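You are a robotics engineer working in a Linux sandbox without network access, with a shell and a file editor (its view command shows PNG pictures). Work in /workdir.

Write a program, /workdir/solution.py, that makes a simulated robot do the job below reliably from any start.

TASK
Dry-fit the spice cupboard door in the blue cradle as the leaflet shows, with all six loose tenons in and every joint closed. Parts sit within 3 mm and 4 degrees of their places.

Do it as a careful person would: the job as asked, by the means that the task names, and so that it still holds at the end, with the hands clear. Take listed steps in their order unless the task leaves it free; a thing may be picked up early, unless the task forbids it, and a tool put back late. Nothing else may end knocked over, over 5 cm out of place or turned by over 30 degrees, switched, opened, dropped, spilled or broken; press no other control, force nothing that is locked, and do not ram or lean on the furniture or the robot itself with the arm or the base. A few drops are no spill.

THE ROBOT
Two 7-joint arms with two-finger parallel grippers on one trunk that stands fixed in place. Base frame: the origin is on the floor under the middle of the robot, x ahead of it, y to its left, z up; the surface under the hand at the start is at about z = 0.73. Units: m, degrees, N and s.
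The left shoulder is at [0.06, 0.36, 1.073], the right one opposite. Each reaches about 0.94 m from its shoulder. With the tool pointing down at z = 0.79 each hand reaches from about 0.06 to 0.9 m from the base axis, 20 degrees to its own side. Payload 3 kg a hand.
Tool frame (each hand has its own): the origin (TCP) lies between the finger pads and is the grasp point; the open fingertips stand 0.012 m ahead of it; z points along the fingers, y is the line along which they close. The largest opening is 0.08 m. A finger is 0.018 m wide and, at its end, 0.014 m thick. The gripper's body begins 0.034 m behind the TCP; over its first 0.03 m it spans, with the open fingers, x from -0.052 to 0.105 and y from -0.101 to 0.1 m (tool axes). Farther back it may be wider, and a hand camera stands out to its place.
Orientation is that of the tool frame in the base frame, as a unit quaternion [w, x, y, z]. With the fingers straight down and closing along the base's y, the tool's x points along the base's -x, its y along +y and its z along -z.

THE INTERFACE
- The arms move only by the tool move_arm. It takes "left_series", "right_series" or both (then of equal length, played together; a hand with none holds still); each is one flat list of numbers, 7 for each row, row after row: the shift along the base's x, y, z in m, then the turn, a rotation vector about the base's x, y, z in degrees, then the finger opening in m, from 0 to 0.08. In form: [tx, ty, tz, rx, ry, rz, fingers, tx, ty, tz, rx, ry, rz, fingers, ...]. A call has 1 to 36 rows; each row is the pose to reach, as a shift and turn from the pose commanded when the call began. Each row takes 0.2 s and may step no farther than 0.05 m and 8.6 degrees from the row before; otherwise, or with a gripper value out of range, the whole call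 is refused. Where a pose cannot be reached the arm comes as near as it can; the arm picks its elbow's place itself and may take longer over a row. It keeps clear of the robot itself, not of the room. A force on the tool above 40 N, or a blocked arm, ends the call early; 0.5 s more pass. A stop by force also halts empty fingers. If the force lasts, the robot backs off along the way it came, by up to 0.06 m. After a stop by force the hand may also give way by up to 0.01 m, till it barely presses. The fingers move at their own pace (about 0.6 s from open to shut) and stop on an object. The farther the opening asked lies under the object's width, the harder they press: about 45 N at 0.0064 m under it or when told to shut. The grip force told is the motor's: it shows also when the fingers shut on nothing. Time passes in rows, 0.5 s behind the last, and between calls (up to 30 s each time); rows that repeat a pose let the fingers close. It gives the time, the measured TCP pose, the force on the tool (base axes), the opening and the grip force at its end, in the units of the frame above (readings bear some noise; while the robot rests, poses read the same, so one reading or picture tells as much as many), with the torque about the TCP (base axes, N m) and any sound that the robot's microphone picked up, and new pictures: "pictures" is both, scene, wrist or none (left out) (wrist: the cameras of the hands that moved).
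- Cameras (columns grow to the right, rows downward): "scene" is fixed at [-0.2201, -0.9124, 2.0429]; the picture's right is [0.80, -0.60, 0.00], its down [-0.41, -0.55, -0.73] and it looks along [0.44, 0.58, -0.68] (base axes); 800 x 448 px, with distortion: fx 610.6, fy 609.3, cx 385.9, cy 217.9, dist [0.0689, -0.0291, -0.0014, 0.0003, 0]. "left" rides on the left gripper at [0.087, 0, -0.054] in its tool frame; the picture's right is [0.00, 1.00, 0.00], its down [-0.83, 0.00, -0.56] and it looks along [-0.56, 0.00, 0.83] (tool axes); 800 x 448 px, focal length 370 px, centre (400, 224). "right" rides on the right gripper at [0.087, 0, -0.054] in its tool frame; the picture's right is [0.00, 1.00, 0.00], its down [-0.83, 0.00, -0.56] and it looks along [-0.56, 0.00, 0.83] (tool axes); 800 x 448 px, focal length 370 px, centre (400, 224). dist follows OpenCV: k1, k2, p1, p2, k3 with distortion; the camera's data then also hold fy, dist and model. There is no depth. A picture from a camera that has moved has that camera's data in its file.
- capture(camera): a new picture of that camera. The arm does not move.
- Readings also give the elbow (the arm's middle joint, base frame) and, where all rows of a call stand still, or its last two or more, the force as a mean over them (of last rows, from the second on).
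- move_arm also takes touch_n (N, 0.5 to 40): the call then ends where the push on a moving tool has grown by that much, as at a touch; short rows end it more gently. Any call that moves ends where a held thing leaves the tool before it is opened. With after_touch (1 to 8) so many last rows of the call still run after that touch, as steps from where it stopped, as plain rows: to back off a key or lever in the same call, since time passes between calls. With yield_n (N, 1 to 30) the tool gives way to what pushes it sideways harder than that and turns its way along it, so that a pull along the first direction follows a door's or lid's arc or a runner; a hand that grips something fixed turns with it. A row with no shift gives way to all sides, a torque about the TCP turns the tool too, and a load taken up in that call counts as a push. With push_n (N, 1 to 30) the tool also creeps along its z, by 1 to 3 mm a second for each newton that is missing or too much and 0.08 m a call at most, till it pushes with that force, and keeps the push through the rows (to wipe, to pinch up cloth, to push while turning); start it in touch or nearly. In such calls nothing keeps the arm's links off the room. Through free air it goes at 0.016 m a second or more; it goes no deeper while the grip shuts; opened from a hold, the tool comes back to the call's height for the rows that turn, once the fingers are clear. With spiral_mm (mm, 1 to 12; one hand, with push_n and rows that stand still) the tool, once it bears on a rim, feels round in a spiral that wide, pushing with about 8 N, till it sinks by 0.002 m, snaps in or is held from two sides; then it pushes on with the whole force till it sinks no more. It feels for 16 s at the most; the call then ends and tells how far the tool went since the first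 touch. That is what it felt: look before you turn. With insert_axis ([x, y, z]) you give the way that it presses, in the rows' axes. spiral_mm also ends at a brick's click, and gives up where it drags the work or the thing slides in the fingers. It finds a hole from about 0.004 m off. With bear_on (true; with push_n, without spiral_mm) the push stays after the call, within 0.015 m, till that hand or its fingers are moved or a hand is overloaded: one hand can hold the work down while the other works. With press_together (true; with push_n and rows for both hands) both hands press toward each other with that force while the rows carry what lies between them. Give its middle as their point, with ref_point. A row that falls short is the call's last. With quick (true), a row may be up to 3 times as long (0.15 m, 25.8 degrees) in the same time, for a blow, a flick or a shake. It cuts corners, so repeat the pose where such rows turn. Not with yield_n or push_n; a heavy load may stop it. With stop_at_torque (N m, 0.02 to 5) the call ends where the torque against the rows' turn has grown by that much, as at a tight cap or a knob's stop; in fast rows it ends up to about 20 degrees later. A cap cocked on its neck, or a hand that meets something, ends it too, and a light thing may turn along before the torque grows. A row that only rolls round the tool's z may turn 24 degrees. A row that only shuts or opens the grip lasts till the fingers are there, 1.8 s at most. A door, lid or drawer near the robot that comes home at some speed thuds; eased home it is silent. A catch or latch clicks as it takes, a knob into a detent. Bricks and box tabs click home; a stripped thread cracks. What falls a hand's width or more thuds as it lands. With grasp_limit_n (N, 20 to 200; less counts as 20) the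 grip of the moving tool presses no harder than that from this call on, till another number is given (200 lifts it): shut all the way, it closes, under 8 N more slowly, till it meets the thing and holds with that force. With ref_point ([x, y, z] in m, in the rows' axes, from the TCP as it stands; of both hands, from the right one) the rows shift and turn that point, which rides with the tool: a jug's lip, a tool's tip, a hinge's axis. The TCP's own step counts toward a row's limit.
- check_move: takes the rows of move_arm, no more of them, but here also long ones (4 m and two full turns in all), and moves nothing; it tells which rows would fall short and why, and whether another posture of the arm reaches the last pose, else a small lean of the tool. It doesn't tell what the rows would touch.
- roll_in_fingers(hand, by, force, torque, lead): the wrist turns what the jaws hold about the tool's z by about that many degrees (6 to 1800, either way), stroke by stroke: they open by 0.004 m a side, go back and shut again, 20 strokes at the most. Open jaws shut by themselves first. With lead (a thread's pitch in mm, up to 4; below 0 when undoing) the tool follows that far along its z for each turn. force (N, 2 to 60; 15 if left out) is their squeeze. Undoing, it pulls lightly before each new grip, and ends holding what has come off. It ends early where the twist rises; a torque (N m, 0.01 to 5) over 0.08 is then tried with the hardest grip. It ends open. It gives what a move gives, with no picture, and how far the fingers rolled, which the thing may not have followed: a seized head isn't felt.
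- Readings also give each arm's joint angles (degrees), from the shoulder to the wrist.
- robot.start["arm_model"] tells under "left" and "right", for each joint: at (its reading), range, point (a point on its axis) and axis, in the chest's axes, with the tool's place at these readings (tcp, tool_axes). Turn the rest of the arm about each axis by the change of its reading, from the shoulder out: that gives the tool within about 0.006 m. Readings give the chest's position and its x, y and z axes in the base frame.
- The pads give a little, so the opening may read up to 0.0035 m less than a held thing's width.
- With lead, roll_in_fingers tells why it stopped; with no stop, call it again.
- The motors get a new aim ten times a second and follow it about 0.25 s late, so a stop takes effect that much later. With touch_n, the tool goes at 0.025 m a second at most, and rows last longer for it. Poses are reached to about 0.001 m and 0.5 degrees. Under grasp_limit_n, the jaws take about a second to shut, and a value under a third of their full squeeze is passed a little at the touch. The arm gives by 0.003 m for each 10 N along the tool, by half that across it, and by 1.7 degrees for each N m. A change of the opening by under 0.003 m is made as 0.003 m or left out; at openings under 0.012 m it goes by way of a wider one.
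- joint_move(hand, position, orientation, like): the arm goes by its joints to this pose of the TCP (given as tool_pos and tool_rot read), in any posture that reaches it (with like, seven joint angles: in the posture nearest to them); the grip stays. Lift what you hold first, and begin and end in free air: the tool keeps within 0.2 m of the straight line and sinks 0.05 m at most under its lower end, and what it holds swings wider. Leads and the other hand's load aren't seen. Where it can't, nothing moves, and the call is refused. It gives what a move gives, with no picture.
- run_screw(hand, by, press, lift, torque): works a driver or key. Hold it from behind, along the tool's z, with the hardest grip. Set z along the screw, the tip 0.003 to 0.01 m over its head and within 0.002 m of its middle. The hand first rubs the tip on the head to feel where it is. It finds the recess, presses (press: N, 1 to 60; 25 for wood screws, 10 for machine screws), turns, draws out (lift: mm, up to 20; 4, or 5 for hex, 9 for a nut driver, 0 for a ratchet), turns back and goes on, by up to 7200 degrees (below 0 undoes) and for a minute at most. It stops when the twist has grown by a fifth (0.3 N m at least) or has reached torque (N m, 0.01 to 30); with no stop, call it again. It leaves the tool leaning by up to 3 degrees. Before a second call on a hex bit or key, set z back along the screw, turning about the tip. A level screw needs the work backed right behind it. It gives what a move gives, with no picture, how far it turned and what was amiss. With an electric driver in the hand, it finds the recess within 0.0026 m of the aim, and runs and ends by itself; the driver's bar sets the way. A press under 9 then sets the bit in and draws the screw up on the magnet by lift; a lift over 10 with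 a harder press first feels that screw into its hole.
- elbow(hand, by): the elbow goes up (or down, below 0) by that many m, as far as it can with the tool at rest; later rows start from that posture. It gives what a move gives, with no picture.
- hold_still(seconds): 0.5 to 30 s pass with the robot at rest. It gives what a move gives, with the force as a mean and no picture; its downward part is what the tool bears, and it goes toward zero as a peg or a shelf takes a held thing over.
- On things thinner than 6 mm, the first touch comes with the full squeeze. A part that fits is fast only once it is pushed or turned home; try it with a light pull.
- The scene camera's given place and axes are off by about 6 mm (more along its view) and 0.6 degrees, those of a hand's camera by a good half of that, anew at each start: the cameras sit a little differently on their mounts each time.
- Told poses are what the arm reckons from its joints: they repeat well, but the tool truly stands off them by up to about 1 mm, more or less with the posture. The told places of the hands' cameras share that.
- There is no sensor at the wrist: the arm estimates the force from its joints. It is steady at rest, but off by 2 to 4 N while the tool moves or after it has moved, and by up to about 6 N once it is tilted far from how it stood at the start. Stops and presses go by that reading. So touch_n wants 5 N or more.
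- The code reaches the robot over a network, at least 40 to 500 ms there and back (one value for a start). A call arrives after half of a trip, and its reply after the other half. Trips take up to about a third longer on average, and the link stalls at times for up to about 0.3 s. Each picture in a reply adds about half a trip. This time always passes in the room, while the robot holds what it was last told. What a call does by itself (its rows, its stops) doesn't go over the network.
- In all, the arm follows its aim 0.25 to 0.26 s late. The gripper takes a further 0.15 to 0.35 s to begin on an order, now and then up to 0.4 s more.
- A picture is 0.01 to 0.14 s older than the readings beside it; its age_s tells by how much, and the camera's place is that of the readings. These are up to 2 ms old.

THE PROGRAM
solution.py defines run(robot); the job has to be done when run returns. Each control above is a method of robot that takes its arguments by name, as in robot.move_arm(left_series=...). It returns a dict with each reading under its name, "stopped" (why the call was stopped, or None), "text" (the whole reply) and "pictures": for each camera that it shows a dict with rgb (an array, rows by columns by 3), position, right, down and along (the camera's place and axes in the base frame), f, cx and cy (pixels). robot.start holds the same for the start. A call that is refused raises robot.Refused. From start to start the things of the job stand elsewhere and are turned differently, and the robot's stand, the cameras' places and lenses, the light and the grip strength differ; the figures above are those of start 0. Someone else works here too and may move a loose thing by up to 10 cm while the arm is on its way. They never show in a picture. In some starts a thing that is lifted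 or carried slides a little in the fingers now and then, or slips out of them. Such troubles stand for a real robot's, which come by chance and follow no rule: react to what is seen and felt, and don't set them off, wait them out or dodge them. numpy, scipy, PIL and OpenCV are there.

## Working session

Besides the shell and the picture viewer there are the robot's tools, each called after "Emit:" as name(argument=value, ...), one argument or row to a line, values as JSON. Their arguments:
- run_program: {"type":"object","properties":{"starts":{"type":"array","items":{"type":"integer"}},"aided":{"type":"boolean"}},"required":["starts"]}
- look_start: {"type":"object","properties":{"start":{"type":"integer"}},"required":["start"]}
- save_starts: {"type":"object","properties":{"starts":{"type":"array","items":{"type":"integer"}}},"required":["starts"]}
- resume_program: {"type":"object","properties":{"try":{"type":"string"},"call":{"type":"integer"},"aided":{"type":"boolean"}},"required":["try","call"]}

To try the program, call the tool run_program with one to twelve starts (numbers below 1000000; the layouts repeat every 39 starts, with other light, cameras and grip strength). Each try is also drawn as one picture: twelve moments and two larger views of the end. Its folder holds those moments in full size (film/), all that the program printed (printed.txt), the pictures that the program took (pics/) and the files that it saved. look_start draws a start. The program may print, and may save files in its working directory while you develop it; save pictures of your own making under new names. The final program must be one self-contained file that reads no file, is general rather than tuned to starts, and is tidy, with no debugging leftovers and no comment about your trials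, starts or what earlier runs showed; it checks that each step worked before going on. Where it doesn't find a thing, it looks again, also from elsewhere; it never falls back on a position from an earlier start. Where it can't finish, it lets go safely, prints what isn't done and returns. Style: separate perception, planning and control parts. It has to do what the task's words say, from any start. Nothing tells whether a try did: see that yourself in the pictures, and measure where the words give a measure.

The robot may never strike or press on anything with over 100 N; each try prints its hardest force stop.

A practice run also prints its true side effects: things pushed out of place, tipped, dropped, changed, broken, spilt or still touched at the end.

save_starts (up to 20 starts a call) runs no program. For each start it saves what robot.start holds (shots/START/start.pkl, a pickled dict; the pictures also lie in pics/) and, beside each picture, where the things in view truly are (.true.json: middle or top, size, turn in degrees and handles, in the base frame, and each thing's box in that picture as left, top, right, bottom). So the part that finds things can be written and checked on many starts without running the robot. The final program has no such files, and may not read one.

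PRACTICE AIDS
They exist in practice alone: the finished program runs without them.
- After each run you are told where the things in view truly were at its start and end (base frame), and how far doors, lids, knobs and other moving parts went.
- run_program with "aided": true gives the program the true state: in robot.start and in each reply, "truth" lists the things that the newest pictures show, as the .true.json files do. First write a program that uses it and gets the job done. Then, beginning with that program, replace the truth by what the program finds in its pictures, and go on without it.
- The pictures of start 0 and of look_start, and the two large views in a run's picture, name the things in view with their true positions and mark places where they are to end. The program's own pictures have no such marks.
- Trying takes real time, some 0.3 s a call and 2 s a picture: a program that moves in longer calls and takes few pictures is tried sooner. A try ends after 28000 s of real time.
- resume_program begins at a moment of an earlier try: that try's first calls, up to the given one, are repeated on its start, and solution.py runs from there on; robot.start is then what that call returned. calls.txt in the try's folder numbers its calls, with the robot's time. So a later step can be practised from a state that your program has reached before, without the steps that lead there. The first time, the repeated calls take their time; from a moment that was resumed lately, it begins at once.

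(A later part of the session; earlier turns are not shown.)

```bash
cd /workdir; cat src/d_find.py src/d_scene.py
```

```text
class Window:
    """A level rectangle of the kit frame, cut into square cells; rows run along y."""

    def __init__(self, xs, ys, cell):
        self.cell = cell
        self.xy = np.stack(np.meshgrid(np.arange(*xs, cell), np.arange(*ys, cell)), axis=-1).astype(np.float32)

    def edge_field(self, views, height):
        """The direction of picture edges at that height (as a doubled angle), averaged over the views."""
        points = np.dstack([self.xy, np.full(self.xy.shape[:2], height)])
        total, seen = np.zeros(self.xy.shape, np.float32), np.zeros(self.xy.shape[:2], np.float32)
        for view in views:
            local = view.camera.inv(points)
            pixels = view.pixels(local).astype(np.float32)
            shown = cv2.remap(view.open_area(), pixels, None, cv2.INTER_NEAREST) * (local[..., 2] > 0.03)
            gy, gx = np.gradient(np.log(view.colours(pixels) + 20), axis=(0, 1))
            xx, yy, xy = (gx * gx).sum(-1), (gy * gy).sum(-1), (gx * gy).sum(-1)
            total += np.dstack([xx - yy, 2 * xy]) * (shown / (xx + yy + 0.1 ** 2))[..., None]
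            seen += shown
        return cv2.GaussianBlur(total / np.maximum(seen, 1)[..., None], (0, 0), 0.8)


def level_outline(shape, pose, cell):
    """Points and direction angles along a shape's upper, level edges, grouped by height."""
    levels = {}
    for (a, b, *normals), radius in zip(shape.edges, shape.radii):
        a, b, normals = pose(a), pose(b), np.array(normals) @ pose.R.T
        if abs(a[2] - b[2]) < 0.1 * MM and normals[:, 2].max() > 0.99:
            count = int(np.ceil(np.linalg.norm(b - a) / cell))
            points = a + np.outer((np.arange(count) + 0.5) / count, b - a) + 0.7 * radius * normals.sum(0)
            angle = np.arctan2(b[1] - a[1], b[0] - a[0])
            levels.setdefault(round(points[0, 2], 3), []).extend((x, y, angle) for x, y, _ in points)
    return {height: np.array(rows) for height, rows in levels.items()}


def scan(views, shape, rest, window, yaws, count):
    """The likeliest places in a window for a shape that has the height and attitude of `rest`.

    Returns up to `count` pairs of a score (0 to 1) and a pose, best first.
    """
    levels = level_outline(shape, rest, window.cell)
    fields = {height: cv2.split(window.edge_field(views, height)) for height in levels}
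    best, best_yaw = np.zeros((2, *window.xy.shape[:2]), np.float32)
    for yaw in yaws:
        score = 0
        for height, outline in levels.items():
            cells = np.rint(outline[:, :2] @ turn(Z, yaw)[:2, :2].T / window.cell).astype(int)
            half, doubled = np.abs(cells).max(0), 2 * (outline[:, 2] + yaw * DEG)
            for field, weights in zip(fields[height], (-np.cos(doubled), -np.sin(doubled))):
                kernel = np.zeros(2 * half[::-1] + 1, np.float32)
                np.add.at(kernel, tuple((cells + half).T[::-1]), weights)
                score = score + cv2.filter2D(field, -1, kernel, borderType=cv2.BORDER_CONSTANT)
        best_yaw[score > best] = yaw
        best = np.maximum(best, score)
    best /= sum(map(len, levels.values()))
    peaks = []
    while len(peaks) < count and best.max() > 0.08:
        row, column = np.unravel_index(best.argmax(), best.shape)
        peaks.append((best[row, column], upright(*window.xy[row, column], 0, best_yaw[row, column]) @ rest))
        cv2.circle(best, (int(column), int(row)), int(12 * MM / window.cell), 0, -1)
    return peaks


def find_kit(views):
    """Where the kit is in the base frame, or None, from views that aren't calibrated yet."""
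    window = Window((0.1, 1.15), (-0.8, 0.8), 4 * MM)
    peaks = scan(views, SHAPES["kit"], Pose(), window, np.arange(-30, 31, 1.5), 1)
    return views[0].calibration.kit @ peaks[0][1] if peaks and peaks[0][0] > 0.15 else None


def find_leaflet(views):
    """The pose of the leaflet, which leans back from its foot, or None."""
    foot = Shape()
    foot.line((0, -210), (0, 210), 0.01)
    window = Window((0.141, 0.22), (-0.16, 0.44), 2 * MM)
    peaks = scan(views, foot, Pose((0, 0, -4 * MM)), window, np.arange(-9, 9.1, 0.5), 1)
    return peaks[0][1].shifted(-5 * MM * Z) @ LEAFLET_LEAN if peaks and peaks[0][0] > 0.15 else None


def sharp_edges(image, mask):
    """The pixels, in reading order, and normals of an image's edges; shading and faint grain are left out."""
    slopes = np.array(np.gradient(cv2.GaussianBlur(np.sqrt(image + 20), (0, 0), 0.8), axis=(1, 0)))
    slopes = np.take_along_axis(slopes, (slopes ** 2).sum(0).argmax(-1)[None, ..., None], -1)[..., 0]
    steepness = np.hypot(*slopes)
    crest = steepness - cv2.morphologyEx(steepness, cv2.MORPH_OPEN, np.ones((7, 7)))
    scaled = slopes * crest / (steepness + 1e-6) * 1000
    rows, columns = np.nonzero(cv2.Canny(*scaled.astype(np.int16), 90, 180, L2gradient=True) * mask)
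    return np.c_[columns, rows], unit(slopes[:, rows, columns].T)


class EdgeMap:
    """The edges in a view that the `known` bodies don't account for, laid out for quick lookup.

    The `busy` bodies, those with print on them, are left out.
    """

    DIRECTIONS = 8

    def __init__(self, view, known, busy):
        self.view, self.camera = view, view.camera
        depth = self.depth_image(known)
        usable = view.open_area() * (self.depth_image(busy) >= depth)
        self.depth = np.float16(cv2.dilate(depth, np.ones((9, 9))) * usable)
        pixels, normals = sharp_edges(view.image, usable)

        expected = Samples(view, known)
        _, near = cKDTree(expected.pixels).query(pixels, 4, distance_upper_bound=PITCH)
        theirs = np.r_[expected.normals, [(0, 0)]][near]
        across = ((np.r_[expected.pixels, [(0, 0)]][near] - pixels[:, None]) * theirs).sum(-1)
        new = ~((np.abs((theirs * normals[:, None]).sum(-1)) > 0.8) & (np.abs(across) < 2.2)).any(1)
        self.pixels, self.normals = pixels[new], normals[new]

        angles = np.arange(self.DIRECTIONS) * np.pi / self.DIRECTIONS
        self.directed = np.array([self.distance_image(np.abs(self.normals @ normal) > 0.95)
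                                  for normal in zip(np.cos(angles), np.sin(angles))])
        self.distance = self.directed.min(0)

    def depth_image(self, bodies):
        """The depth at which each pixel meets one of these bodies, up to a metre."""
        view = self.view
        rays = self.rays(np.mgrid[2:view.width:4, 2:view.height:4].T)
        depth = np.min([free_share(rays.reshape(-1, 3), view.to_camera(body), body.shape.boxes) for body in bodies], 0)
        return np.float32(depth).reshape(rays.shape[:2]).repeat(4, axis=0).repeat(4, axis=1)

    def distance_image(self, chosen):
        """Each pixel's distance from the chosen edge pixels, in quarter pixels."""
        mask = np.ones(self.depth.shape, np.uint8)
        mask[tuple(self.pixels[chosen].T[::-1])] = 0
        return np.uint8(np.minimum(4 * cv2.distanceTransform(mask, cv2.DIST_L2, 5), 255))

    def rays(self, pixels):
        """Camera-frame points at unit depth."""
        level = (pixels - self.view.centre) / self.view.focal
        return np.concatenate([level, np.ones_like(level[..., :1])], axis=-1)

    def cells(self, points):
        """Rows and columns of camera-frame points, and which of the points are in sight."""
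        pixels = np.clip(self.view.pixels(points) + 0.5, 0, (self.view.width - 1, self.view.height - 1)).astype(np.int32)
        cells = pixels[..., 1], pixels[..., 0]
        return cells, (points[..., 2] > 0.03) & (points[..., 2] < self.depth[cells] + 3 * MM)

    def support(self, points):
        """For kit points: how nearly they fall on an edge (0 to 1), and whether they are in sight at all."""
        cells, shown = self.cells(self.camera.inv(points))
        return np.array([shown * np.exp(-0.02 * np.float32(self.distance[cells]) ** 2), shown])

    def planes(self, points):
        """For kit points, the normals of the planes through the camera and the nearest edge."""
        local = self.camera.inv(points)
        _, nearest = cKDTree(self.pixels).query(self.view.pixels(local), distance_upper_bound=5)
        normals = np.r_[self.normals, [(0, 0)]][nearest]
        return unit(np.c_[normals, -(normals * local[:, :2]).sum(1) / local[:, 2]]) @ self.camera.R.T

    def score(self, frame, places, axes, blur):
        """How well a Wireframe matches at each of many poses, allowing its edges to be `blur` off."""
        places, axes = np.float32(self.camera.inv(places)), np.float32(self.camera.R.T @ axes)
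        points = places[:, None] + frame.points @ axes.swapaxes(1, 2)
        cells, shown = self.cells(points)
        eyes = -(places[:, None] @ axes)[:, 0]
        shown &= (np.c_[eyes, -eyes] > frame.halves) @ frame.faces
        planes = np.cross(points, frame.along @ axes.swapaxes(1, 2))
        direction = np.rint(np.arctan2(planes[..., 1], planes[..., 0]) * self.DIRECTIONS / np.pi).astype(int)
        reach = 4 * (1 + blur * self.view.focal / np.maximum(points[..., 2], 0.03))
        match = np.maximum(1 - self.directed[(direction % self.DIRECTIONS, *cells)] / reach, 0)
        return (shown * (match - 0.2)) @ frame.weights


class Wireframe:
    """A few points on the edges of a part's outer box, each with its edge's direction and its two faces."""

    def __init__(self, kind):
        half, rows = SIZES[kind] / 2 - 0.3 * SHAPES[kind].radii.max(), []
        for axis, *signs in itertools.product(range(3), (-1, 1), (-1, 1)):
            along, *across = np.roll(np.eye(3), -axis, axis=0)
            faces = np.array(signs)[:, None] * across
            count = int(np.sqrt(half[axis] / (3 * MM)) + 0.5)
            rows += [((faces.sum(0) + along * s) * half, along, np.c_[faces, -faces].max(0) > 0, np.sqrt(half[axis]))
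                     for s in (2 * np.arange(count) + 1) / count - 1]
        self.points, self.along, faces, weights = (np.array(column, np.float32) for column in zip(*rows))
        self.halves, self.faces, self.weights = np.r_[half, half], faces.T > 0, weights / weights.sum()


def edges_in_space(maps, earlier, region):
    """Points in a region (two corners) at which new edges of several views meet, and their directions.

    What the `earlier` maps show as well isn't new.
    """
    heights, found = np.arange(*region[:, 2], 2 * MM), []
    for own in maps:
        rays = own.rays(own.pixels[::3]) @ own.camera.R.T
        points = own.camera.t + rays[:, None] * ((heights - own.camera.t[2]) / np.minimum(rays[:, 2:], -0.05))[..., None]
        points = points[((region[0] <= points) & (points <= region[1])).all(-1)]
        points = points[sum(edges.support(points)[0] for edges in maps) > 1.8]
        weights, shown = np.stack([edges.support(points) for edges in maps], axis=1)
        planes = np.array([edges.planes(points) for edges in maps])
        spreads, axes = np.linalg.eigh(np.einsum("vn,vni,vnj->nij", weights, planes, planes))
        merit = (weights.sum(0) - 25 * spreads[:, 0]) / (shown.sum(0) + 2) * (spreads[:, 1] > 0.05)
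        old, shown = sum((edges.support(points) for edges in earlier), np.zeros((2, len(points))))
        found.append(np.c_[merit - old / (shown + 0.5), points, axes[..., 0]])
    found = np.concatenate(found)
    found = found[np.argsort(-found[:, 0])]
    _, first = np.unique(np.rint(found[:, 1:4] / (4 * MM)), axis=0, return_index=True)
    found = found[np.sort(first)][:600]
    return np.split(found[found[:, 0] > 0.15, 1:], 2, axis=1)


def likely_poses(kind, maps, earlier, region):
    """The poses, in any attitude, at which a part's box best explains new edges, best first.

    Boxes are hung on edges found in space at random, and the best of them climb by small random steps.
    """
    points, directions = edges_in_space(maps, earlier, region)
    if len(points) == 0:
        return []
    frame, dice = Wireframe(kind), np.random.default_rng(len(points))

    def score(places, axes, blur):
        lowest = places[:, 2] - np.abs(axes[:, 2]) @ frame.halves[:3]
        sunk = np.maximum(np.where(inset(places) > 0.03, 0, -BOARD_THICKNESS * MM) - lowest, 0)
        scores = [sum(edges.score(frame, places[i:i + 2000], axes[i:i + 2000], blur) for edges in maps)
                  for i in range(0, len(places), 2000)]
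        return np.concatenate(scores) - 0.1 * (sunk / blur) ** 2

    anchor, mark = dice.integers(len(points), size=30000), dice.integers(len(frame.points), size=30000)
    first = directions[anchor]
    second = unit(np.cross(first, dice.normal(size=first.shape)))
    own = np.stack([np.roll(frame.along[mark], k, axis=1) for k in range(3)], axis=1)
    axes = np.stack([first, second, np.cross(first, second)], axis=2) @ own
    places = points[anchor] - np.einsum("nij,nj->ni", axes, frame.points[mark])

    levers = np.linalg.norm(frame.halves[:3] * (1 - np.eye(3)), axis=1)
    for count, blur in ((200, 5 * MM), (70, 3.5 * MM), (24, 2 * MM)):
        best = np.argsort(-score(places, axes, blur))[:count]
        places, axes = places[best], axes[best]
        for _ in range(6):
            steps = dice.standard_t(2, (count, 24, 6)) * dice.integers(2, size=(count, 24, 6)) * blur / 2
            steps[:, 0] = 0
            turns = rotation((steps[..., 3:] / levers).reshape(-1, 3))
            pivots = frame.points[dice.integers(len(frame.points), size=len(turns))]
            shifts = steps[..., :3].reshape(-1, 3) + pivots - np.einsum("nij,nj->ni", turns, pivots)
            places, axes = np.repeat(places, 24, axis=0), np.repeat(axes, 24, axis=0)
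            places, axes = places + np.einsum("nij,nj->ni", axes, shifts), axes @ turns
            scores = score(places, axes, blur).reshape(count, 24)
            best = scores.argmax(1) + 24 * np.arange(count)
            places, axes = places[best], axes[best]
    poses = []
    for i in np.argsort(-scores.max(1)):
        pose = Pose(places[i], axes[i])
        if all(mismatch(pose, other, kind, HALF_TURNS) > 6 * MM for other in poses):
            poses.append(pose)
    return poses


def standing_places(kind, views, region, count):
    """The likeliest poses of a part that stands on the board, on the table or in its rack."""
    length = SIZES[kind][0]
    window = Window(*region.T[:2], 1 * MM if length < 0.1 else 2 * MM)
    yaws = np.arange(0, 180, 4 * window.cell / length / DEG)
    peaks = []
    for floor in (0, -BOARD_THICKNESS) + (RACK_FLOOR,) * (kind not in RAILS):
        for score, pose in scan(views, SHAPES[kind], standing(kind, 0, 0, floor, 0), window, yaws, count):
            if inset(pose.t) < 0 if floor < 0 else inset(pose.t) > -0.01:
                peaks.append((score, pose))
    return [pose for _, pose in sorted(peaks, key=lambda peak: -peak[0])[:count]]


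STANDING = spread((2, 2, 0.2), (0.1, 0.05, 2))
LYING = spread(1.5, 2)
RACKED = {"tenon": spread((0.4, 0.4, 0.1), (0.7, 0.5, 1)), "panel": spread((1, 1.5, 0.1), (1.5, 0.2, 0.5))}
SEATED = {"bottom stile": spread((1, 0.5, 0.1), (0.3, 0.02, 0.2)), "top stile": spread((1, 0.7, 0.5), (0.5, 0.2, 0.3)),
          "tenon": spread((0.4, 0.3, 0.3), (1, 1, 1)), "panel": spread((1.5, 0.6, 0.2), (0.3, 0.1, 0.4)),
          **dict.fromkeys(RAILS, spread((0.6, 0.5, 0.2), (0.3, 0.2, 1.2)))}
EVERYWHERE = np.array([(-0.38, -0.56, -0.008), (0.2, 0.56, 0.24)])


def agreement(view, body, others):
    """How much better than by chance a body's edges match a picture as it stands."""
    samples = Samples(view, [body], others)
    if not samples.search(3):
        return 0.0
    misses, trust = samples.match(1.0)
    return (trust * np.exp(-0.5 * (misses / (1.2 * samples.zoom)) ** 2) - 0.5).sum()


def best_guess(view, part, guesses, others=()):
    """That pose of a part from which it can be fitted best to a view.

    The guesses are pairs of a pose and a cost for its unlikeliness, the expected one first.
    """
    trials = {Body(part.kind, pose, part.play, part.holder): cost for pose, cost in guesses}

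    def merit(trial):
        return agreement(view, trial, others) - trials[trial]

    finalists = dict.fromkeys([next(iter(trials)), *sorted(trials, key=merit)[-5:]])
    for trial in finalists:
        fit_part(trial, [view], others)
    return max(finalists, key=merit).as_put


def slides(part):
    """Guesses for a held part, which may have slid down or swung in the fingers since they took it."""
    down = unit(-part.holder.tool.R[2] * (1, 0, 1))
    return [(Pose(down * slide, turn(Y, swing)) @ part.as_put, 1.5 * (slide > 0) + 0.7 * abs(swing))
            for slide in np.arange(0, GRIP_DEPTHS[part.kind], MM) for swing in (0, -2, 2, -4, 4, -7, 7, -11, 11)]


def jolts(part):
    """Guesses for a part that may have shifted, or tipped about its foot, by more than its play."""
    foot = Pose(-Z * SIZES[part.kind] / 2 * (part.play is not LYING))
    draws = np.r_[np.zeros((1, 6)), np.random.default_rng(0).normal(size=(200, 6))]
    return [(part.pose @ foot.nudged(1.7 * draw * part.play) @ foot.inv, np.linalg.norm(draw)) for draw in draws]


def witness(part, views, others):
    """The weight of the evidence for a part just as it stands, its fine details included."""
    sets = [Samples(view, [part], others) for view in views]
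    return sum(samples.evidence()[part].weight for samples in sets if samples.search(3, crowded_too=True))


def best_turn(kind, pose, views, others):
    """Which way round a part fits best at a pose: the weight of the evidence for that, and the turned pose."""
    poses = [pose @ half_turn for half_turn in HALF_TURNS[:1 if SYMMETRIES[kind] is HALF_TURNS else 4]]
    return max(((witness(Body(kind, turned), views, others), turned) for turned in poses), key=lambda option: option[0])


def at_rest(kind, pose):
    """The body of a part that was seen at a pose: top end up, and plumb if it stands on a floor."""
    pose = max((pose @ half_turn for half_turn in SYMMETRIES[kind]), key=lambda turned: turned.R[2, 2])
    x, y, foot = pose.t / MM - Z * SIZES[kind] / 2 / MM
    floor = min((-BOARD_THICKNESS, 0, RACK_FLOOR), key=lambda floor: abs(foot - floor))
    if pose.lean < 2.5 and abs(foot - floor) < 2 and kind != "panel":
        return Body(kind, standing(kind, x, y, floor, pose.yaw), STANDING)
    return Body(kind, pose, LYING)


def has_room(part, others):
    """Whether none of the others is where the core of this part is, or of its upper half if it stands."""
    core = Boxes((part.pose, bounds(part.kind) * 0.3 + Z * SIZES[part.kind] * 0.3 * part.pose.R[2, 2]))
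    return core.clearance(Boxes(*[(other.place, bounds(other.kind)) for other in others])) > 0


class Scene:
    """The kit and its parts as last seen, and the kinds of the parts whose place isn't known.

    While lost parts are searched for, their `ghosts` stay where they were last.
    """

    def __init__(self):
        self.kit = Body("kit", Pose())
        self.parts = [Body(kind, pose, RACKED.get(kind, STANDING)) for kind, pose in RACK_PLACES]
        self.missing = ["end rail", "end rail", "twin rail"]
        self.leaflet = Body("leaflet", upright(BOARD_X[1] * MM + 0.012, 0.13, -BOARD_THICKNESS * MM) @ LEAFLET_LEAN)
        self.ghosts, self.first_maps = [], []
        self.last_seen = np.array([-0.15, 0.3, 0])

    def calibrate(self, views):
        """Settle one arm's calibration on its survey views; returns the evidence for the kit."""
        both = [self.kit, Body("fingertips", Pose(), holder=views[0])]
        for bodies, blur in (([self.kit], 6), (both, 6), (both, 2.5)):
            views[0].calibration.doubt()
            evidence = Evidence()
            for view in views:
                view.arm_error, view.doubt = Pose(), ARM_ERROR
                evidence += fit_view(view, bodies, (), self.parts, calibrate=True, blur=blur)[self.kit]
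        for view in views:
            view.arm_error, view.doubt = Pose(), ARM_ERROR
            self.locate(view)
        return evidence

    def locate(self, view):
        """Work out from the kit alone where a view was taken; from more guesses while that fits badly."""
        expected, doubt, fits = view.arm_error, view.doubt, []
        for shift in [np.zeros(3)] * 2 + [axis * side * MM for axis in np.eye(3) for side in (3, -3)]:
            view.arm_error, view.doubt = expected.shifted(shift), ARM_ERROR * 2 if fits else doubt
            evidence = fit_view(view, [self.kit], (), self.parts, blur=5 if fits else 2.5)[self.kit]
            fits.append((evidence.weight - 15 * bool(fits), evidence.share, view.arm_error, view.doubt))
            if evidence.share > 0.72 or evidence.points < 60:
                break
        _, share, view.arm_error, fitted_doubt = max(fits, key=lambda fit: fit[0])
        if share > 0.65:
            view.calibration.errors.append((view.told, view.arm_error, fitted_doubt))
        view.doubt = doubt

    def observe(self, view):
        """Fit the whole scene to a view; returns the evidence for each body.

        A panel in the camera's own hand shows only its narrow edge, which tells too little.
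        """
        self.locate(view)
        edge_on = [part for part in self.parts if part.kind == "panel" and view.carries(part)]
        loose = [part for part in self.parts if part not in edge_on]
        for part in loose:
            if part.holder:
                part.pose, part.doubt = best_guess(view, part, slides(part)), part.play
        return fit_view(view, [self.kit, *loose], loose, edge_on)

    def around(self, part):
        return [self.kit] + [other for other in self.parts if other is not part]

    def weigh(self, part, views, blur=2.5):
        """Fit one part alone to some views; returns the evidence for it."""
        return fit_part(part, views, self.around(part), blur)

    def catch(self, part, view, hiding=()):
        """Find a part in one view although it may be well off; returns the evidence for it."""
        others = [*self.around(part), *hiding]
        part.pose = best_guess(view, part, jolts(part), others)
        return fit_part(part, [view], others)

    def caught_slide(self, part, view):
        """The pose of a part in the hand whose view this is."""
        part.pose = best_guess(view, part, slides(part))
        fit_part(part, [view])
        return part.pose

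    def has_gone(self, part, views):
        return fit_part(Body(part.kind, part.pose, LYING), views, self.around(part), 4).denies

    def is_mistaken(self, rail, view):
        """Whether a view shows a rail's grooves to be otherwise than thought."""
        others = self.around(rail)
        return witness(rail, [view], others) < max(best_turn(kind, rail.place, [view], others)[0] for kind in RAILS) - 3

    def lose(self, part):
        self.parts.remove(part)
        self.missing.append(part.kind)
        self.ghosts.append(Body(part.kind, part.place, LYING))
        self.last_seen = part.place.t * (1, 1, not part.holder)
        part.holder = None

    def edge_maps(self, views):
        return [EdgeMap(view, [self.kit, *self.parts], [self.leaflet, Body("label", Pose())]) for view in views]

    def search(self, views, region=EVERYWHERE, places=()):
        """Look in a region of the views for the missing parts, and return those found.

        `places` adds pairs of a kind and a likely pose.
        """
        known = len(self.parts)
        places = [*places, *RACK_PLACES, *((ghost.kind, ghost.pose) for ghost in self.ghosts)]
        for family in (("bottom stile",), ("top stile",), ("panel",), RAILS, ("tenon",)):
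            wanted, shape = [kind for kind in self.missing if kind in family], family[-1]
            if wanted:
                guesses = standing_places(shape, views, region, len(wanted) + 2)
                guesses += likely_poses(shape, self.edge_maps(views), self.first_maps, region)[:len(wanted) + 3]
                guesses += [pose for kind, pose in places if kind in family]
                self.identify(wanted, self.traces(family, guesses, views)[:len(wanted)], views)
        self.first_maps = self.first_maps or self.edge_maps(views)
        return self.parts[known:]

    def traces(self, family, guesses, views):
        """The distinct poses near these guesses at which a part of some family shows, clearest first."""
        found, taken = [], list(self.parts)
        for rough in (Body(family[0], pose, LYING) for pose in guesses):
            if has_room(rough, taken) and self.weigh(rough, views, 4).share > 0.35:
                readings = {kind: best_turn(kind, rough.pose, views, self.around(None)) for kind in family}
                kind = max(family, key=lambda kind: readings[kind][0])
                part = Body(kind, readings[kind][1], LYING)
                found.append((self.weigh(part, views), part))
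        for evidence, part in sorted(found, key=lambda trace: -trace[0].weight):
            if evidence.proves and has_room(part, taken) and self.is_plausible(part, views):
                taken.append(part)
        return [part.pose for part in taken[len(self.parts):]]

    def is_plausible(self, part, views):
        """Whether a part that seems to show rests on something, and matches three views with edges of each direction."""
        others = self.around(part)
        sets = [Samples(view, [part], others) for view in views]
        counts = np.array([[np.abs(samples.along).sum(0), samples.agreeing() @ np.abs(samples.along)]
                           for samples in sets if samples.search(3)])
        points, agreeing = counts.sum(0)
        supports = Boxes(*[(body.place, body.shape.boxes) for body in (Body("table", Pose()), self.leaflet, *others)])
        return ((counts[:, 1].sum(1) >= 8).sum() >= 3 and np.all(agreeing > 0.55 * points - 2)
                and Boxes((part.pose, bounds(part.kind))).clearance(supports) < 4 * MM
                and part.pose(corners(part.kind))[:, 2].min() > -(BOARD_THICKNESS + 4) * MM)

    def identify(self, kinds, poses, views):
        """Share out these kinds among the things found at these poses, as suits the views best."""
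        readings = [{kind: best_turn(kind, pose, views, self.around(None)) for kind in set(kinds)} for pose in poses]
        best = max(itertools.permutations(kinds, len(poses)),
                   key=lambda order: sum(reading[kind][0] for kind, reading in zip(order, readings)))
        for kind, reading in zip(best, readings):
            part = at_rest(kind, reading[kind][1])
            self.weigh(part, views, 1.5)
            self.missing.remove(kind)
            self.parts.append(part)
```

```bash
cd /workdir; sed -n 1,330p src/e_plan.py
```

```text
# =============================================================================
# Planning
# =============================================================================

HANDS = {"left": 1, "right": -1}
OTHER = {"left": "right", "right": "left"}
HOVER = 0.025
FULLY_OPEN = 0.08
DRAG_DEPTH = 3.5 * MM
"""How far under a part's top the fingertips are aimed to drag it."""
CAMERA_MOUNT, CAMERA_SLANT = np.array([0.087, 0, -0.054]), 34
DOWN = np.diag([-1.0, 1.0, -1.0])


def tool_pose(position, yaw=0.0, pitch=0.0, roll=0.0):
    """A tool pose; with all angles zero the fingers point down and close along y."""
    return Pose(position, turn(Z, yaw) @ turn(Y, pitch) @ turn(X, roll) @ DOWN)


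def looking_at(target, distance, azimuth, slant, gaze=CAMERA_SLANT):
    """The tool pose from which the hand camera sees a target, toward `azimuth` and `slant` off the vertical.

    The camera's own axis is `gaze` off the vertical.
    """
    tool = tool_pose((0, 0, 0), azimuth, CAMERA_SLANT - gaze)
    eye = target - distance * (turn(Z, azimuth) @ turn(Y, -slant) @ -Z)
    return tool.shifted(eye - tool(CAMERA_MOUNT))


def parking_pose(hand):
    """Where a hand waits while the other works, in the base frame."""
    return tool_pose((0.34, 0.5 * HANDS[hand], 1.12), -45 * HANDS[hand])


class Reach:
    """A simple model of how far one arm can stretch and twist, in the base frame."""

    def __init__(self, start, hand):
        model = start["arm_model"][hand]
        points, tcp = np.array(model["point"]), np.array(model["tcp"])
        self.hand, self.side = hand, HANDS[hand]
        self.shoulder = points[0] + start["chest position"]
        self.upper_arm = np.linalg.norm(points[3] - points[0])
        self.forearm = np.linalg.norm(points[4] - points[3])
        self.hand_length = abs((tcp - points[4]) @ model["axis"][6])
        self.wrist_offset = np.linalg.norm(np.cross(tcp - points[4], model["axis"][6]))
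        self.twist_middle, self.twist_span = np.mean(model["range"][6]), np.ptp(model["range"][6]) / 2

    def strain(self, positions, axes):
        """A cost for each of several tool poses; infinite for those out of reach."""
        x, z = axes[..., 0], axes[..., 2]
        hub = positions - self.hand_length * z - self.shoulder
        forearm = hub
        for _ in range(2):
            outward = unit(forearm - (forearm * z).sum(-1, keepdims=True) * z)
            wrist = hub - self.wrist_offset * outward
            span, ahead = np.linalg.norm(wrist, axis=-1, keepdims=True), unit(wrist)
            along = (self.upper_arm ** 2 - self.forearm ** 2 + span ** 2) / (2 * span)
            rise = np.sqrt(np.maximum(self.upper_arm ** 2 - along ** 2, 0))
            forearm = wrist - along * ahead - rise * unit(Z - ahead[..., 2:] * ahead)
        spare = self.upper_arm + self.forearm - span[..., 0]
        twist = self.side * np.arctan2((np.cross(outward, x) * z).sum(-1), -(outward * x).sum(-1)) / DEG
        twist_spare = self.twist_span - np.abs((twist - self.twist_middle + 180) % 360 - 180)
        other = parking_pose(OTHER[self.hand]).t
        possible = ((spare > 0.014) & (span[..., 0] > 0.24) & (twist_spare > 15)
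                    & ((unit(forearm) * z).sum(-1) < np.cos(27 * DEG))
                    & (np.linalg.norm((hub + self.shoulder - other)[..., :2], axis=-1) > 0.28))
        return np.where(possible, np.maximum(0.05 - spare, 0) * 60 + np.maximum(60 - twist_spare, 0) / 30, np.inf)

    def angles(self, pose):
        """Yaw, pitch and roll of a tool pose, the yaw wound as the last joint has it."""
        yaw, pitch, roll = Rotation.from_matrix(pose.R @ DOWN).as_euler("ZYX", degrees=True)
        dx, dy, _ = pose.t - self.hand_length * pose.R[:, 2] - self.shoulder
        middle = np.arctan2(dy, dx) / DEG + self.side * self.twist_middle
        return np.array([(yaw - middle + 180) % 360 - 180 + middle, pitch, roll])

    def line(self, start, end, fractions):
        """Tool poses at these fractions of the way from one pose to another."""
        a, b = self.angles(start), self.angles(end)
        return [tool_pose(start.t + (end.t - start.t) * s, *(a + (b - a) * s)) for s in fractions]


def hand_boxes(closed, opened):
    """The hand with a margin around it, its fingers anywhere between two openings."""
    hand = Shape().solid((-24, 24), (-106, 106), (-54, -29)).solid((-35, 35), (-106, 106), (-110, -48))
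    hand.solid((64, 114), (-18, 18), (-110, -49)).solid((-60, 64), (-22, 22), (-110, -47))
    hand.solid((-55, 55), (-55, 55), (-170, -100))
    inner, outer = closed / MM / 2 + 1, opened / MM / 2
    for side in (-1, 1):
        hand.solid((-10, 10), (side * inner, side * (outer + 17)), (-10, 13))
        hand.solid((-13, 13), (side * inner, side * (outer + 31)), (-34, -8))
    return hand.boxes


WRIST = Shape().solid((-145, 62), (-120, 120), (-290, -158))
"""The arm behind the hand, which reaches back to the robot however the hand is turned."""


def hands_at(poses, closed, opened):
    """The hand and the wrist at each of some tool poses in the kit frame."""
    boxes, groups = hand_boxes(closed, opened), []
    for pose in poses:
        along = pose.R[:, 2]
        sideways = unit(np.cross(along, X + 0.01 * Z))
        groups += [(pose, boxes), (Pose(pose.t, np.array([np.cross(sideways, along), sideways, along]).T), WRIST.boxes)]
    return Boxes(*groups)


SCREWDRIVERS = Shape().solid((165, 240), (-380, -160), (-10, 225))
ROAMING = 0.1
"""How far someone may have moved a part that stands free."""


def obstacles(scene, parts, roaming=0.0):
    widening = np.array([[-1, -1, 0], [1, 1, 0]]) * roaming
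    return Boxes(*[(Pose(), shape.boxes) for shape in (SHAPES["table"], SHAPES["kit"], SCREWDRIVERS)],
                 (scene.leaflet.pose, scene.leaflet.shape.boxes),
                 *[(part.pose, bounds(part.kind) + widening * (part.play is STANDING)) for part in parts])


class Grasp:
    """A way to hold a part: `pose` is the tool's in the part's frame, and `top` the face that it comes from.

    With an `approach` of its own the hand comes in askew, to keep off something beside the
    part, which then turns square as the fingers shut; `span` is the room that it takes between them.
    """

    def __init__(self, kind, pose, top, cost, approach=None):
        closing = np.abs(pose.R[:, 1]) > 0.5
        self.kind, self.pose, self.top, self.cost, self.approach = kind, pose, top, cost, approach or pose
        self.width = SIZES[kind][closing][0]
        across, square, deep = np.abs(self.approach.R[closing][0])
        self.span = (self.width + 2 * abs(self.approach.t[closing][0]) + 0.02 * across + 0.024 * deep) / square
        self.release = self.width + 0.012
        self.openings = np.minimum(self.span + (0.022, 0.014, 0.008), FULLY_OPEN)
        self.play = spread(np.where(closing, 0.4, np.where(top, 0.5, 0.8)), np.where(closing, 1, 0.3))

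    def hand(self, part_pose, opening):
        return hands_at([part_pose @ self.pose], self.width, opening)

    @property
    def fits(self):
        """Whether only the pads touch the part."""
        hands = [(pose, hand_boxes(gap, gap)) for pose, gap in ((self.pose, self.width), (self.approach, self.span))]
        return self.span < FULLY_OPEN - 0.006 and Boxes(*hands).clearance(Boxes((Pose(), bounds(self.kind)))) > 0

    def above(self, part_pose, height):
        """The tool's pose on its way in, which leads down along the faces to be gripped."""
        closing = part_pose.R @ self.pose.R[:, 1]
        return (part_pose @ self.approach).shifted(unit(Z - closing[2] * closing) * height)

    def opening_at(self, part_pose, around):
        """The widest opening with which the hand has room to come to a part, or None."""
        def has_room(opening):
            return all(hands_at([self.above(part_pose, height)], self.width, opening).clearance(around) > 0
                       for height in (0, 0.02, 0.045))

        return first(filter(has_room, self.openings)) if has_room(self.openings[-1]) else None

    def turned(self, half_turn):
        return Grasp(self.kind, half_turn @ self.pose, half_turn(self.top), self.cost)

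    def held(self, before):
        """The part's pose in the tool frame once the fingers, in shutting, have centred and squared it."""
        if self.approach is not self.pose:
            return self.pose.inv
        off = before @ self.pose
        return Pose(off.t * (1, 0, 1), rotation(rotvec_of(off.R) * Y)) @ self.pose.inv


def pinch(kind, top, closing, tilt, shift, depth):
    """The tool's pose, in a part's frame, with the fingertips reaching so deep under its `top` face."""
    along = turn(closing, tilt) @ -top
    fingertip = (12 * np.cos(tilt * DEG) + 9 * abs(np.sin(tilt * DEG))) * MM
    return Pose(shift + top * (SIZES[kind] / 2 + fingertip - depth), np.array([np.cross(closing, along), closing, along]).T)


def top_grasps(kind):
    """The ways to hold a part near its top end: by its faces and, for a rail, also by its edges."""
    offsets = (0, -25, 25) if kind == "panel" else (0, -20, 20, -40, 40) if "stile" in kind else (0,)
    leans = (0, -4, 4) if kind == "panel" else (0, -10, 10) if "stile" in kind else (0,)
    closings = (Y, -Y, -X, X) if kind in RAILS else (Y, -Y)
    for closing, tilt, offset, lean in itertools.product(closings, range(-30, 31, 10), offsets, leans):
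        pose = pinch(kind, Z, closing, tilt, X * offset * MM, GRIP_DEPTHS[kind])
        edge = Pose(SIZES[kind] / 2 * (0, -np.sign(lean), -1))
        cost = (tilt / 15) ** 2 + abs(offset) / 15 + 6 * abs(closing[0]) + abs(lean) / 2
        yield Grasp(kind, pose, Z, cost, edge @ Pose(R=turn(X, lean)) @ edge.inv @ pose if lean else None)


def low_grasps(part):
    """The ways to hold a part by a side that is up as it lies."""
    size, up, faces = SIZES[part.kind], part.pose.R[2], (*np.eye(3), *-np.eye(3))
    for top, closing in itertools.permutations(faces, 2):
        along = np.cross(closing, top)
        height, width, length = np.abs([top, closing, along]) @ size
        if top @ up > 0.55 and top @ closing == 0 and width < 0.06:
            for tilt, offset, share in itertools.product(range(-40, 41, 10), (0, -1, 1, -2, 2), (1, 0.88, 0.7, 0.5)):
                depth = share * min(height - 1.2 * MM, GRIP_DEPTHS[part.kind])
                if depth > 4.5 * MM:
                    pose = pinch(part.kind, top, closing, tilt, along * offset * min(length, 0.2) / 8, depth)
                    yield Grasp(part.kind, pose, top, (tilt / 20) ** 2 + abs(offset) / 2 + 8 * (1 - share))


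def askew_grasps(part):
    """The low grasps with the hand turned about the vertical and rolled."""
    for grasp, yaw, roll in itertools.product(low_grasps(part), range(-40, 41, 10), (0, -18, 18)):
        if yaw or roll:
            approach = Pose(grasp.pose.t, turn(part.pose.R[2], yaw) @ grasp.pose.R @ turn(X, roll))
            yield Grasp(part.kind, grasp.pose, grasp.top, grasp.cost + (abs(yaw) + abs(roll)) / 5, approach)


GRASPS = {kind: [grasp for grasp in top_grasps(kind) if grasp.fits] for kind in SIZES}


def side_by_side(held, taken):
    """Whether one hand can come to a part that the other holds, and that other hand then leave it."""
    def hand(grasp, opening, back):
        return Boxes((grasp.pose @ Pose(-Z * back), hand_boxes(grasp.width, opening)))

    return held.pose.R[:, 2] @ taken.pose.R[:, 2] < 0.5 and all(
        hand(held, held.release, leaving).clearance(hand(taken, taken.openings[1], coming)) > MM
        for leaving, coming in ((0, 0), (0, 0.02), (0.02, 0), (0, 0.05), (0.05, 0)))


def touching(spot, attitude):
    """The tool pose in which the lowest part of the shut fingertips rests on a spot."""
    corner = np.clip(-attitude[2, 0] / 0.1, -1, 1)
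    return Pose(spot - attitude @ (9 * corner, 0, 12) * MM, attitude)


def resting_on(part, spot, attitude):
    """The tool pose in which the shut fingertips, coming down over a spot, first touch a part."""
    tips, body = Shape().solid((-9, 9), (-14, 14), (-8, 12)).boxes, Boxes((part.pose, bounds(part.kind)))
    pose = touching(spot + Z * 0.1, attitude)
    for _ in range(12):
        pose = pose.shifted(-Z * Boxes((pose, tips)).clearance(body))
    return pose


def search_pattern(count):
    """Level offsets that start at none and spread outward evenly."""
    return [turn(Z, 137.5 * rank + 40 * count) @ X * 0.6 * MM * np.sqrt(rank) for rank in range(count)]


class Seat:
    """Where a part belongs.

    `depth` is how far above its place it meets its guides, `force` how hard it may be pressed,
    and `probe` how far past their rim it is aimed to feel whether it goes in.
    """

    def __init__(self, name, kind, pose, depth=0.0, guides=(), force=8.0, probe=0.0065):
        self.name, self.kind, self.pose = name, kind, pose
        self.depth, self.guides, self.force, self.probe = depth, guides, force, probe
        self.part, self.jammed = None, False

    def takes(self, part):
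        """Whether a part stands in this seat's guides, though maybe not home."""
        rise = part.pose.t[2] - self.pose.t[2]
        return (part.kind == self.kind and rise < min(self.depth - 0.004, 0.02)
                and mismatch(part.pose, self.pose.shifted(Z * rise), self.kind, SYMMETRIES[self.kind]) < 0.004)

    def guiding_parts(self):
        """The parts that this one goes into, and those that they stand in."""
        return [part for guide in self.guides for part in (guide.part, *guide.guiding_parts())]

    def aim(self):
        """The seat's pose, shifted and turned to suit its guides as they stand."""
        if not self.guides:
            return self.pose
        meant, actual = [], []
        for guide in self.guides:
            nearest = np.clip(guide.pose.inv(self.pose.t + Z), *bounds(guide.kind)[0])
            meant.append(guide.pose(nearest))
            actual.append(guide.part.pose(nearest))
        meant, shifts = np.array(meant), np.array(actual) - meant
        slope = np.polyfit(meant[:, 1], shifts[:, 0], 1)[0] if len(meant) > 1 else 0
        return Pose(self.pose.t + shifts.mean(0) * (1, 1, 0), turn(Z, -slope / DEG) @ self.pose.R)


def leaflet_steps():
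    """The seats of the door, step by step as the leaflet has them."""
    sides = ("left", "middle", "right")
    bottom = Seat("bottom stile", "bottom stile", standing("bottom stile", 0, 0, 12), 0.024)
    lower = [Seat(f"lower {side} tenon", "tenon", standing("tenon", 0, y, 36), 0.021, [bottom], 32)
             for side, y in zip(sides, JOINTS)]
    rails = [Seat(f"{side} rail", kind, standing(kind, 0, y, 57, yaw), 0.019, [bottom], 20)
             for side, y, kind, yaw in zip(sides, JOINTS, ("end rail", "twin rail", "end rail"), (-90, 90, 90))]
    panels = [Seat(f"{side} panel", "panel", standing("panel", 0, y / 2, 49), 0.133, pair)
              for side, y, pair in zip(sides[::2], JOINTS[::2], (rails[:2], rails[1:]))]
    upper = [Seat(f"upper {side} tenon", "tenon", standing("tenon", 0, y, 161), 0.021, [rail], 32)
             for side, y, rail in zip(sides, JOINTS, rails)]
    top = Seat("top stile", "top stile", standing("top stile", 0, 0, 182), 0.019, upper, 28, 0.011)
    return [[bottom], lower, rails, panels, upper, [top]]


class Transfer:
    """One hand takes a part to a seat; `flip` turns a symmetric part end for end on the way.

    With an `onward` transfer, the seat is the place in the air at which the other hand takes over.
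    """

    def __init__(self, part, seat, hand, grasp, flip, opening, cost=0.0, onward=None):
        self.part, self.seat, self.hand, self.grasp = part, seat, hand, grasp
        self.flip, self.opening, self.cost, self.onward = flip, opening, cost, onward


class Drag:
    """One hand bears on a part, with the tool at `touch` in the part's frame, and slides it by `shift`."""

    def __init__(self, part, hand, touch, shift):
        self.part, self.hand, self.touch, self.shift = part, hand, touch, shift


def cheapest(choices):
    return sorted((choice for choice in choices if choice[0] < np.inf), key=lambda choice: choice[0])


class Planner:
    """Chooses transfers and ways that are in reach and touch nothing; the more `setbacks`, the more varied."""

    def __init__(self, scene, reaches, calibrations):
        self.scene, self.reaches, self.calibrations = scene, reaches, calibrations
        self.setbacks, self.dice = 0, np.random.default_rng(0)

    def strain(self, hand, poses, rise=0.0):
        """The arm's strain at kit poses, or as far above them, whichever is worse."""
        kit = self.calibrations[hand].kit
```

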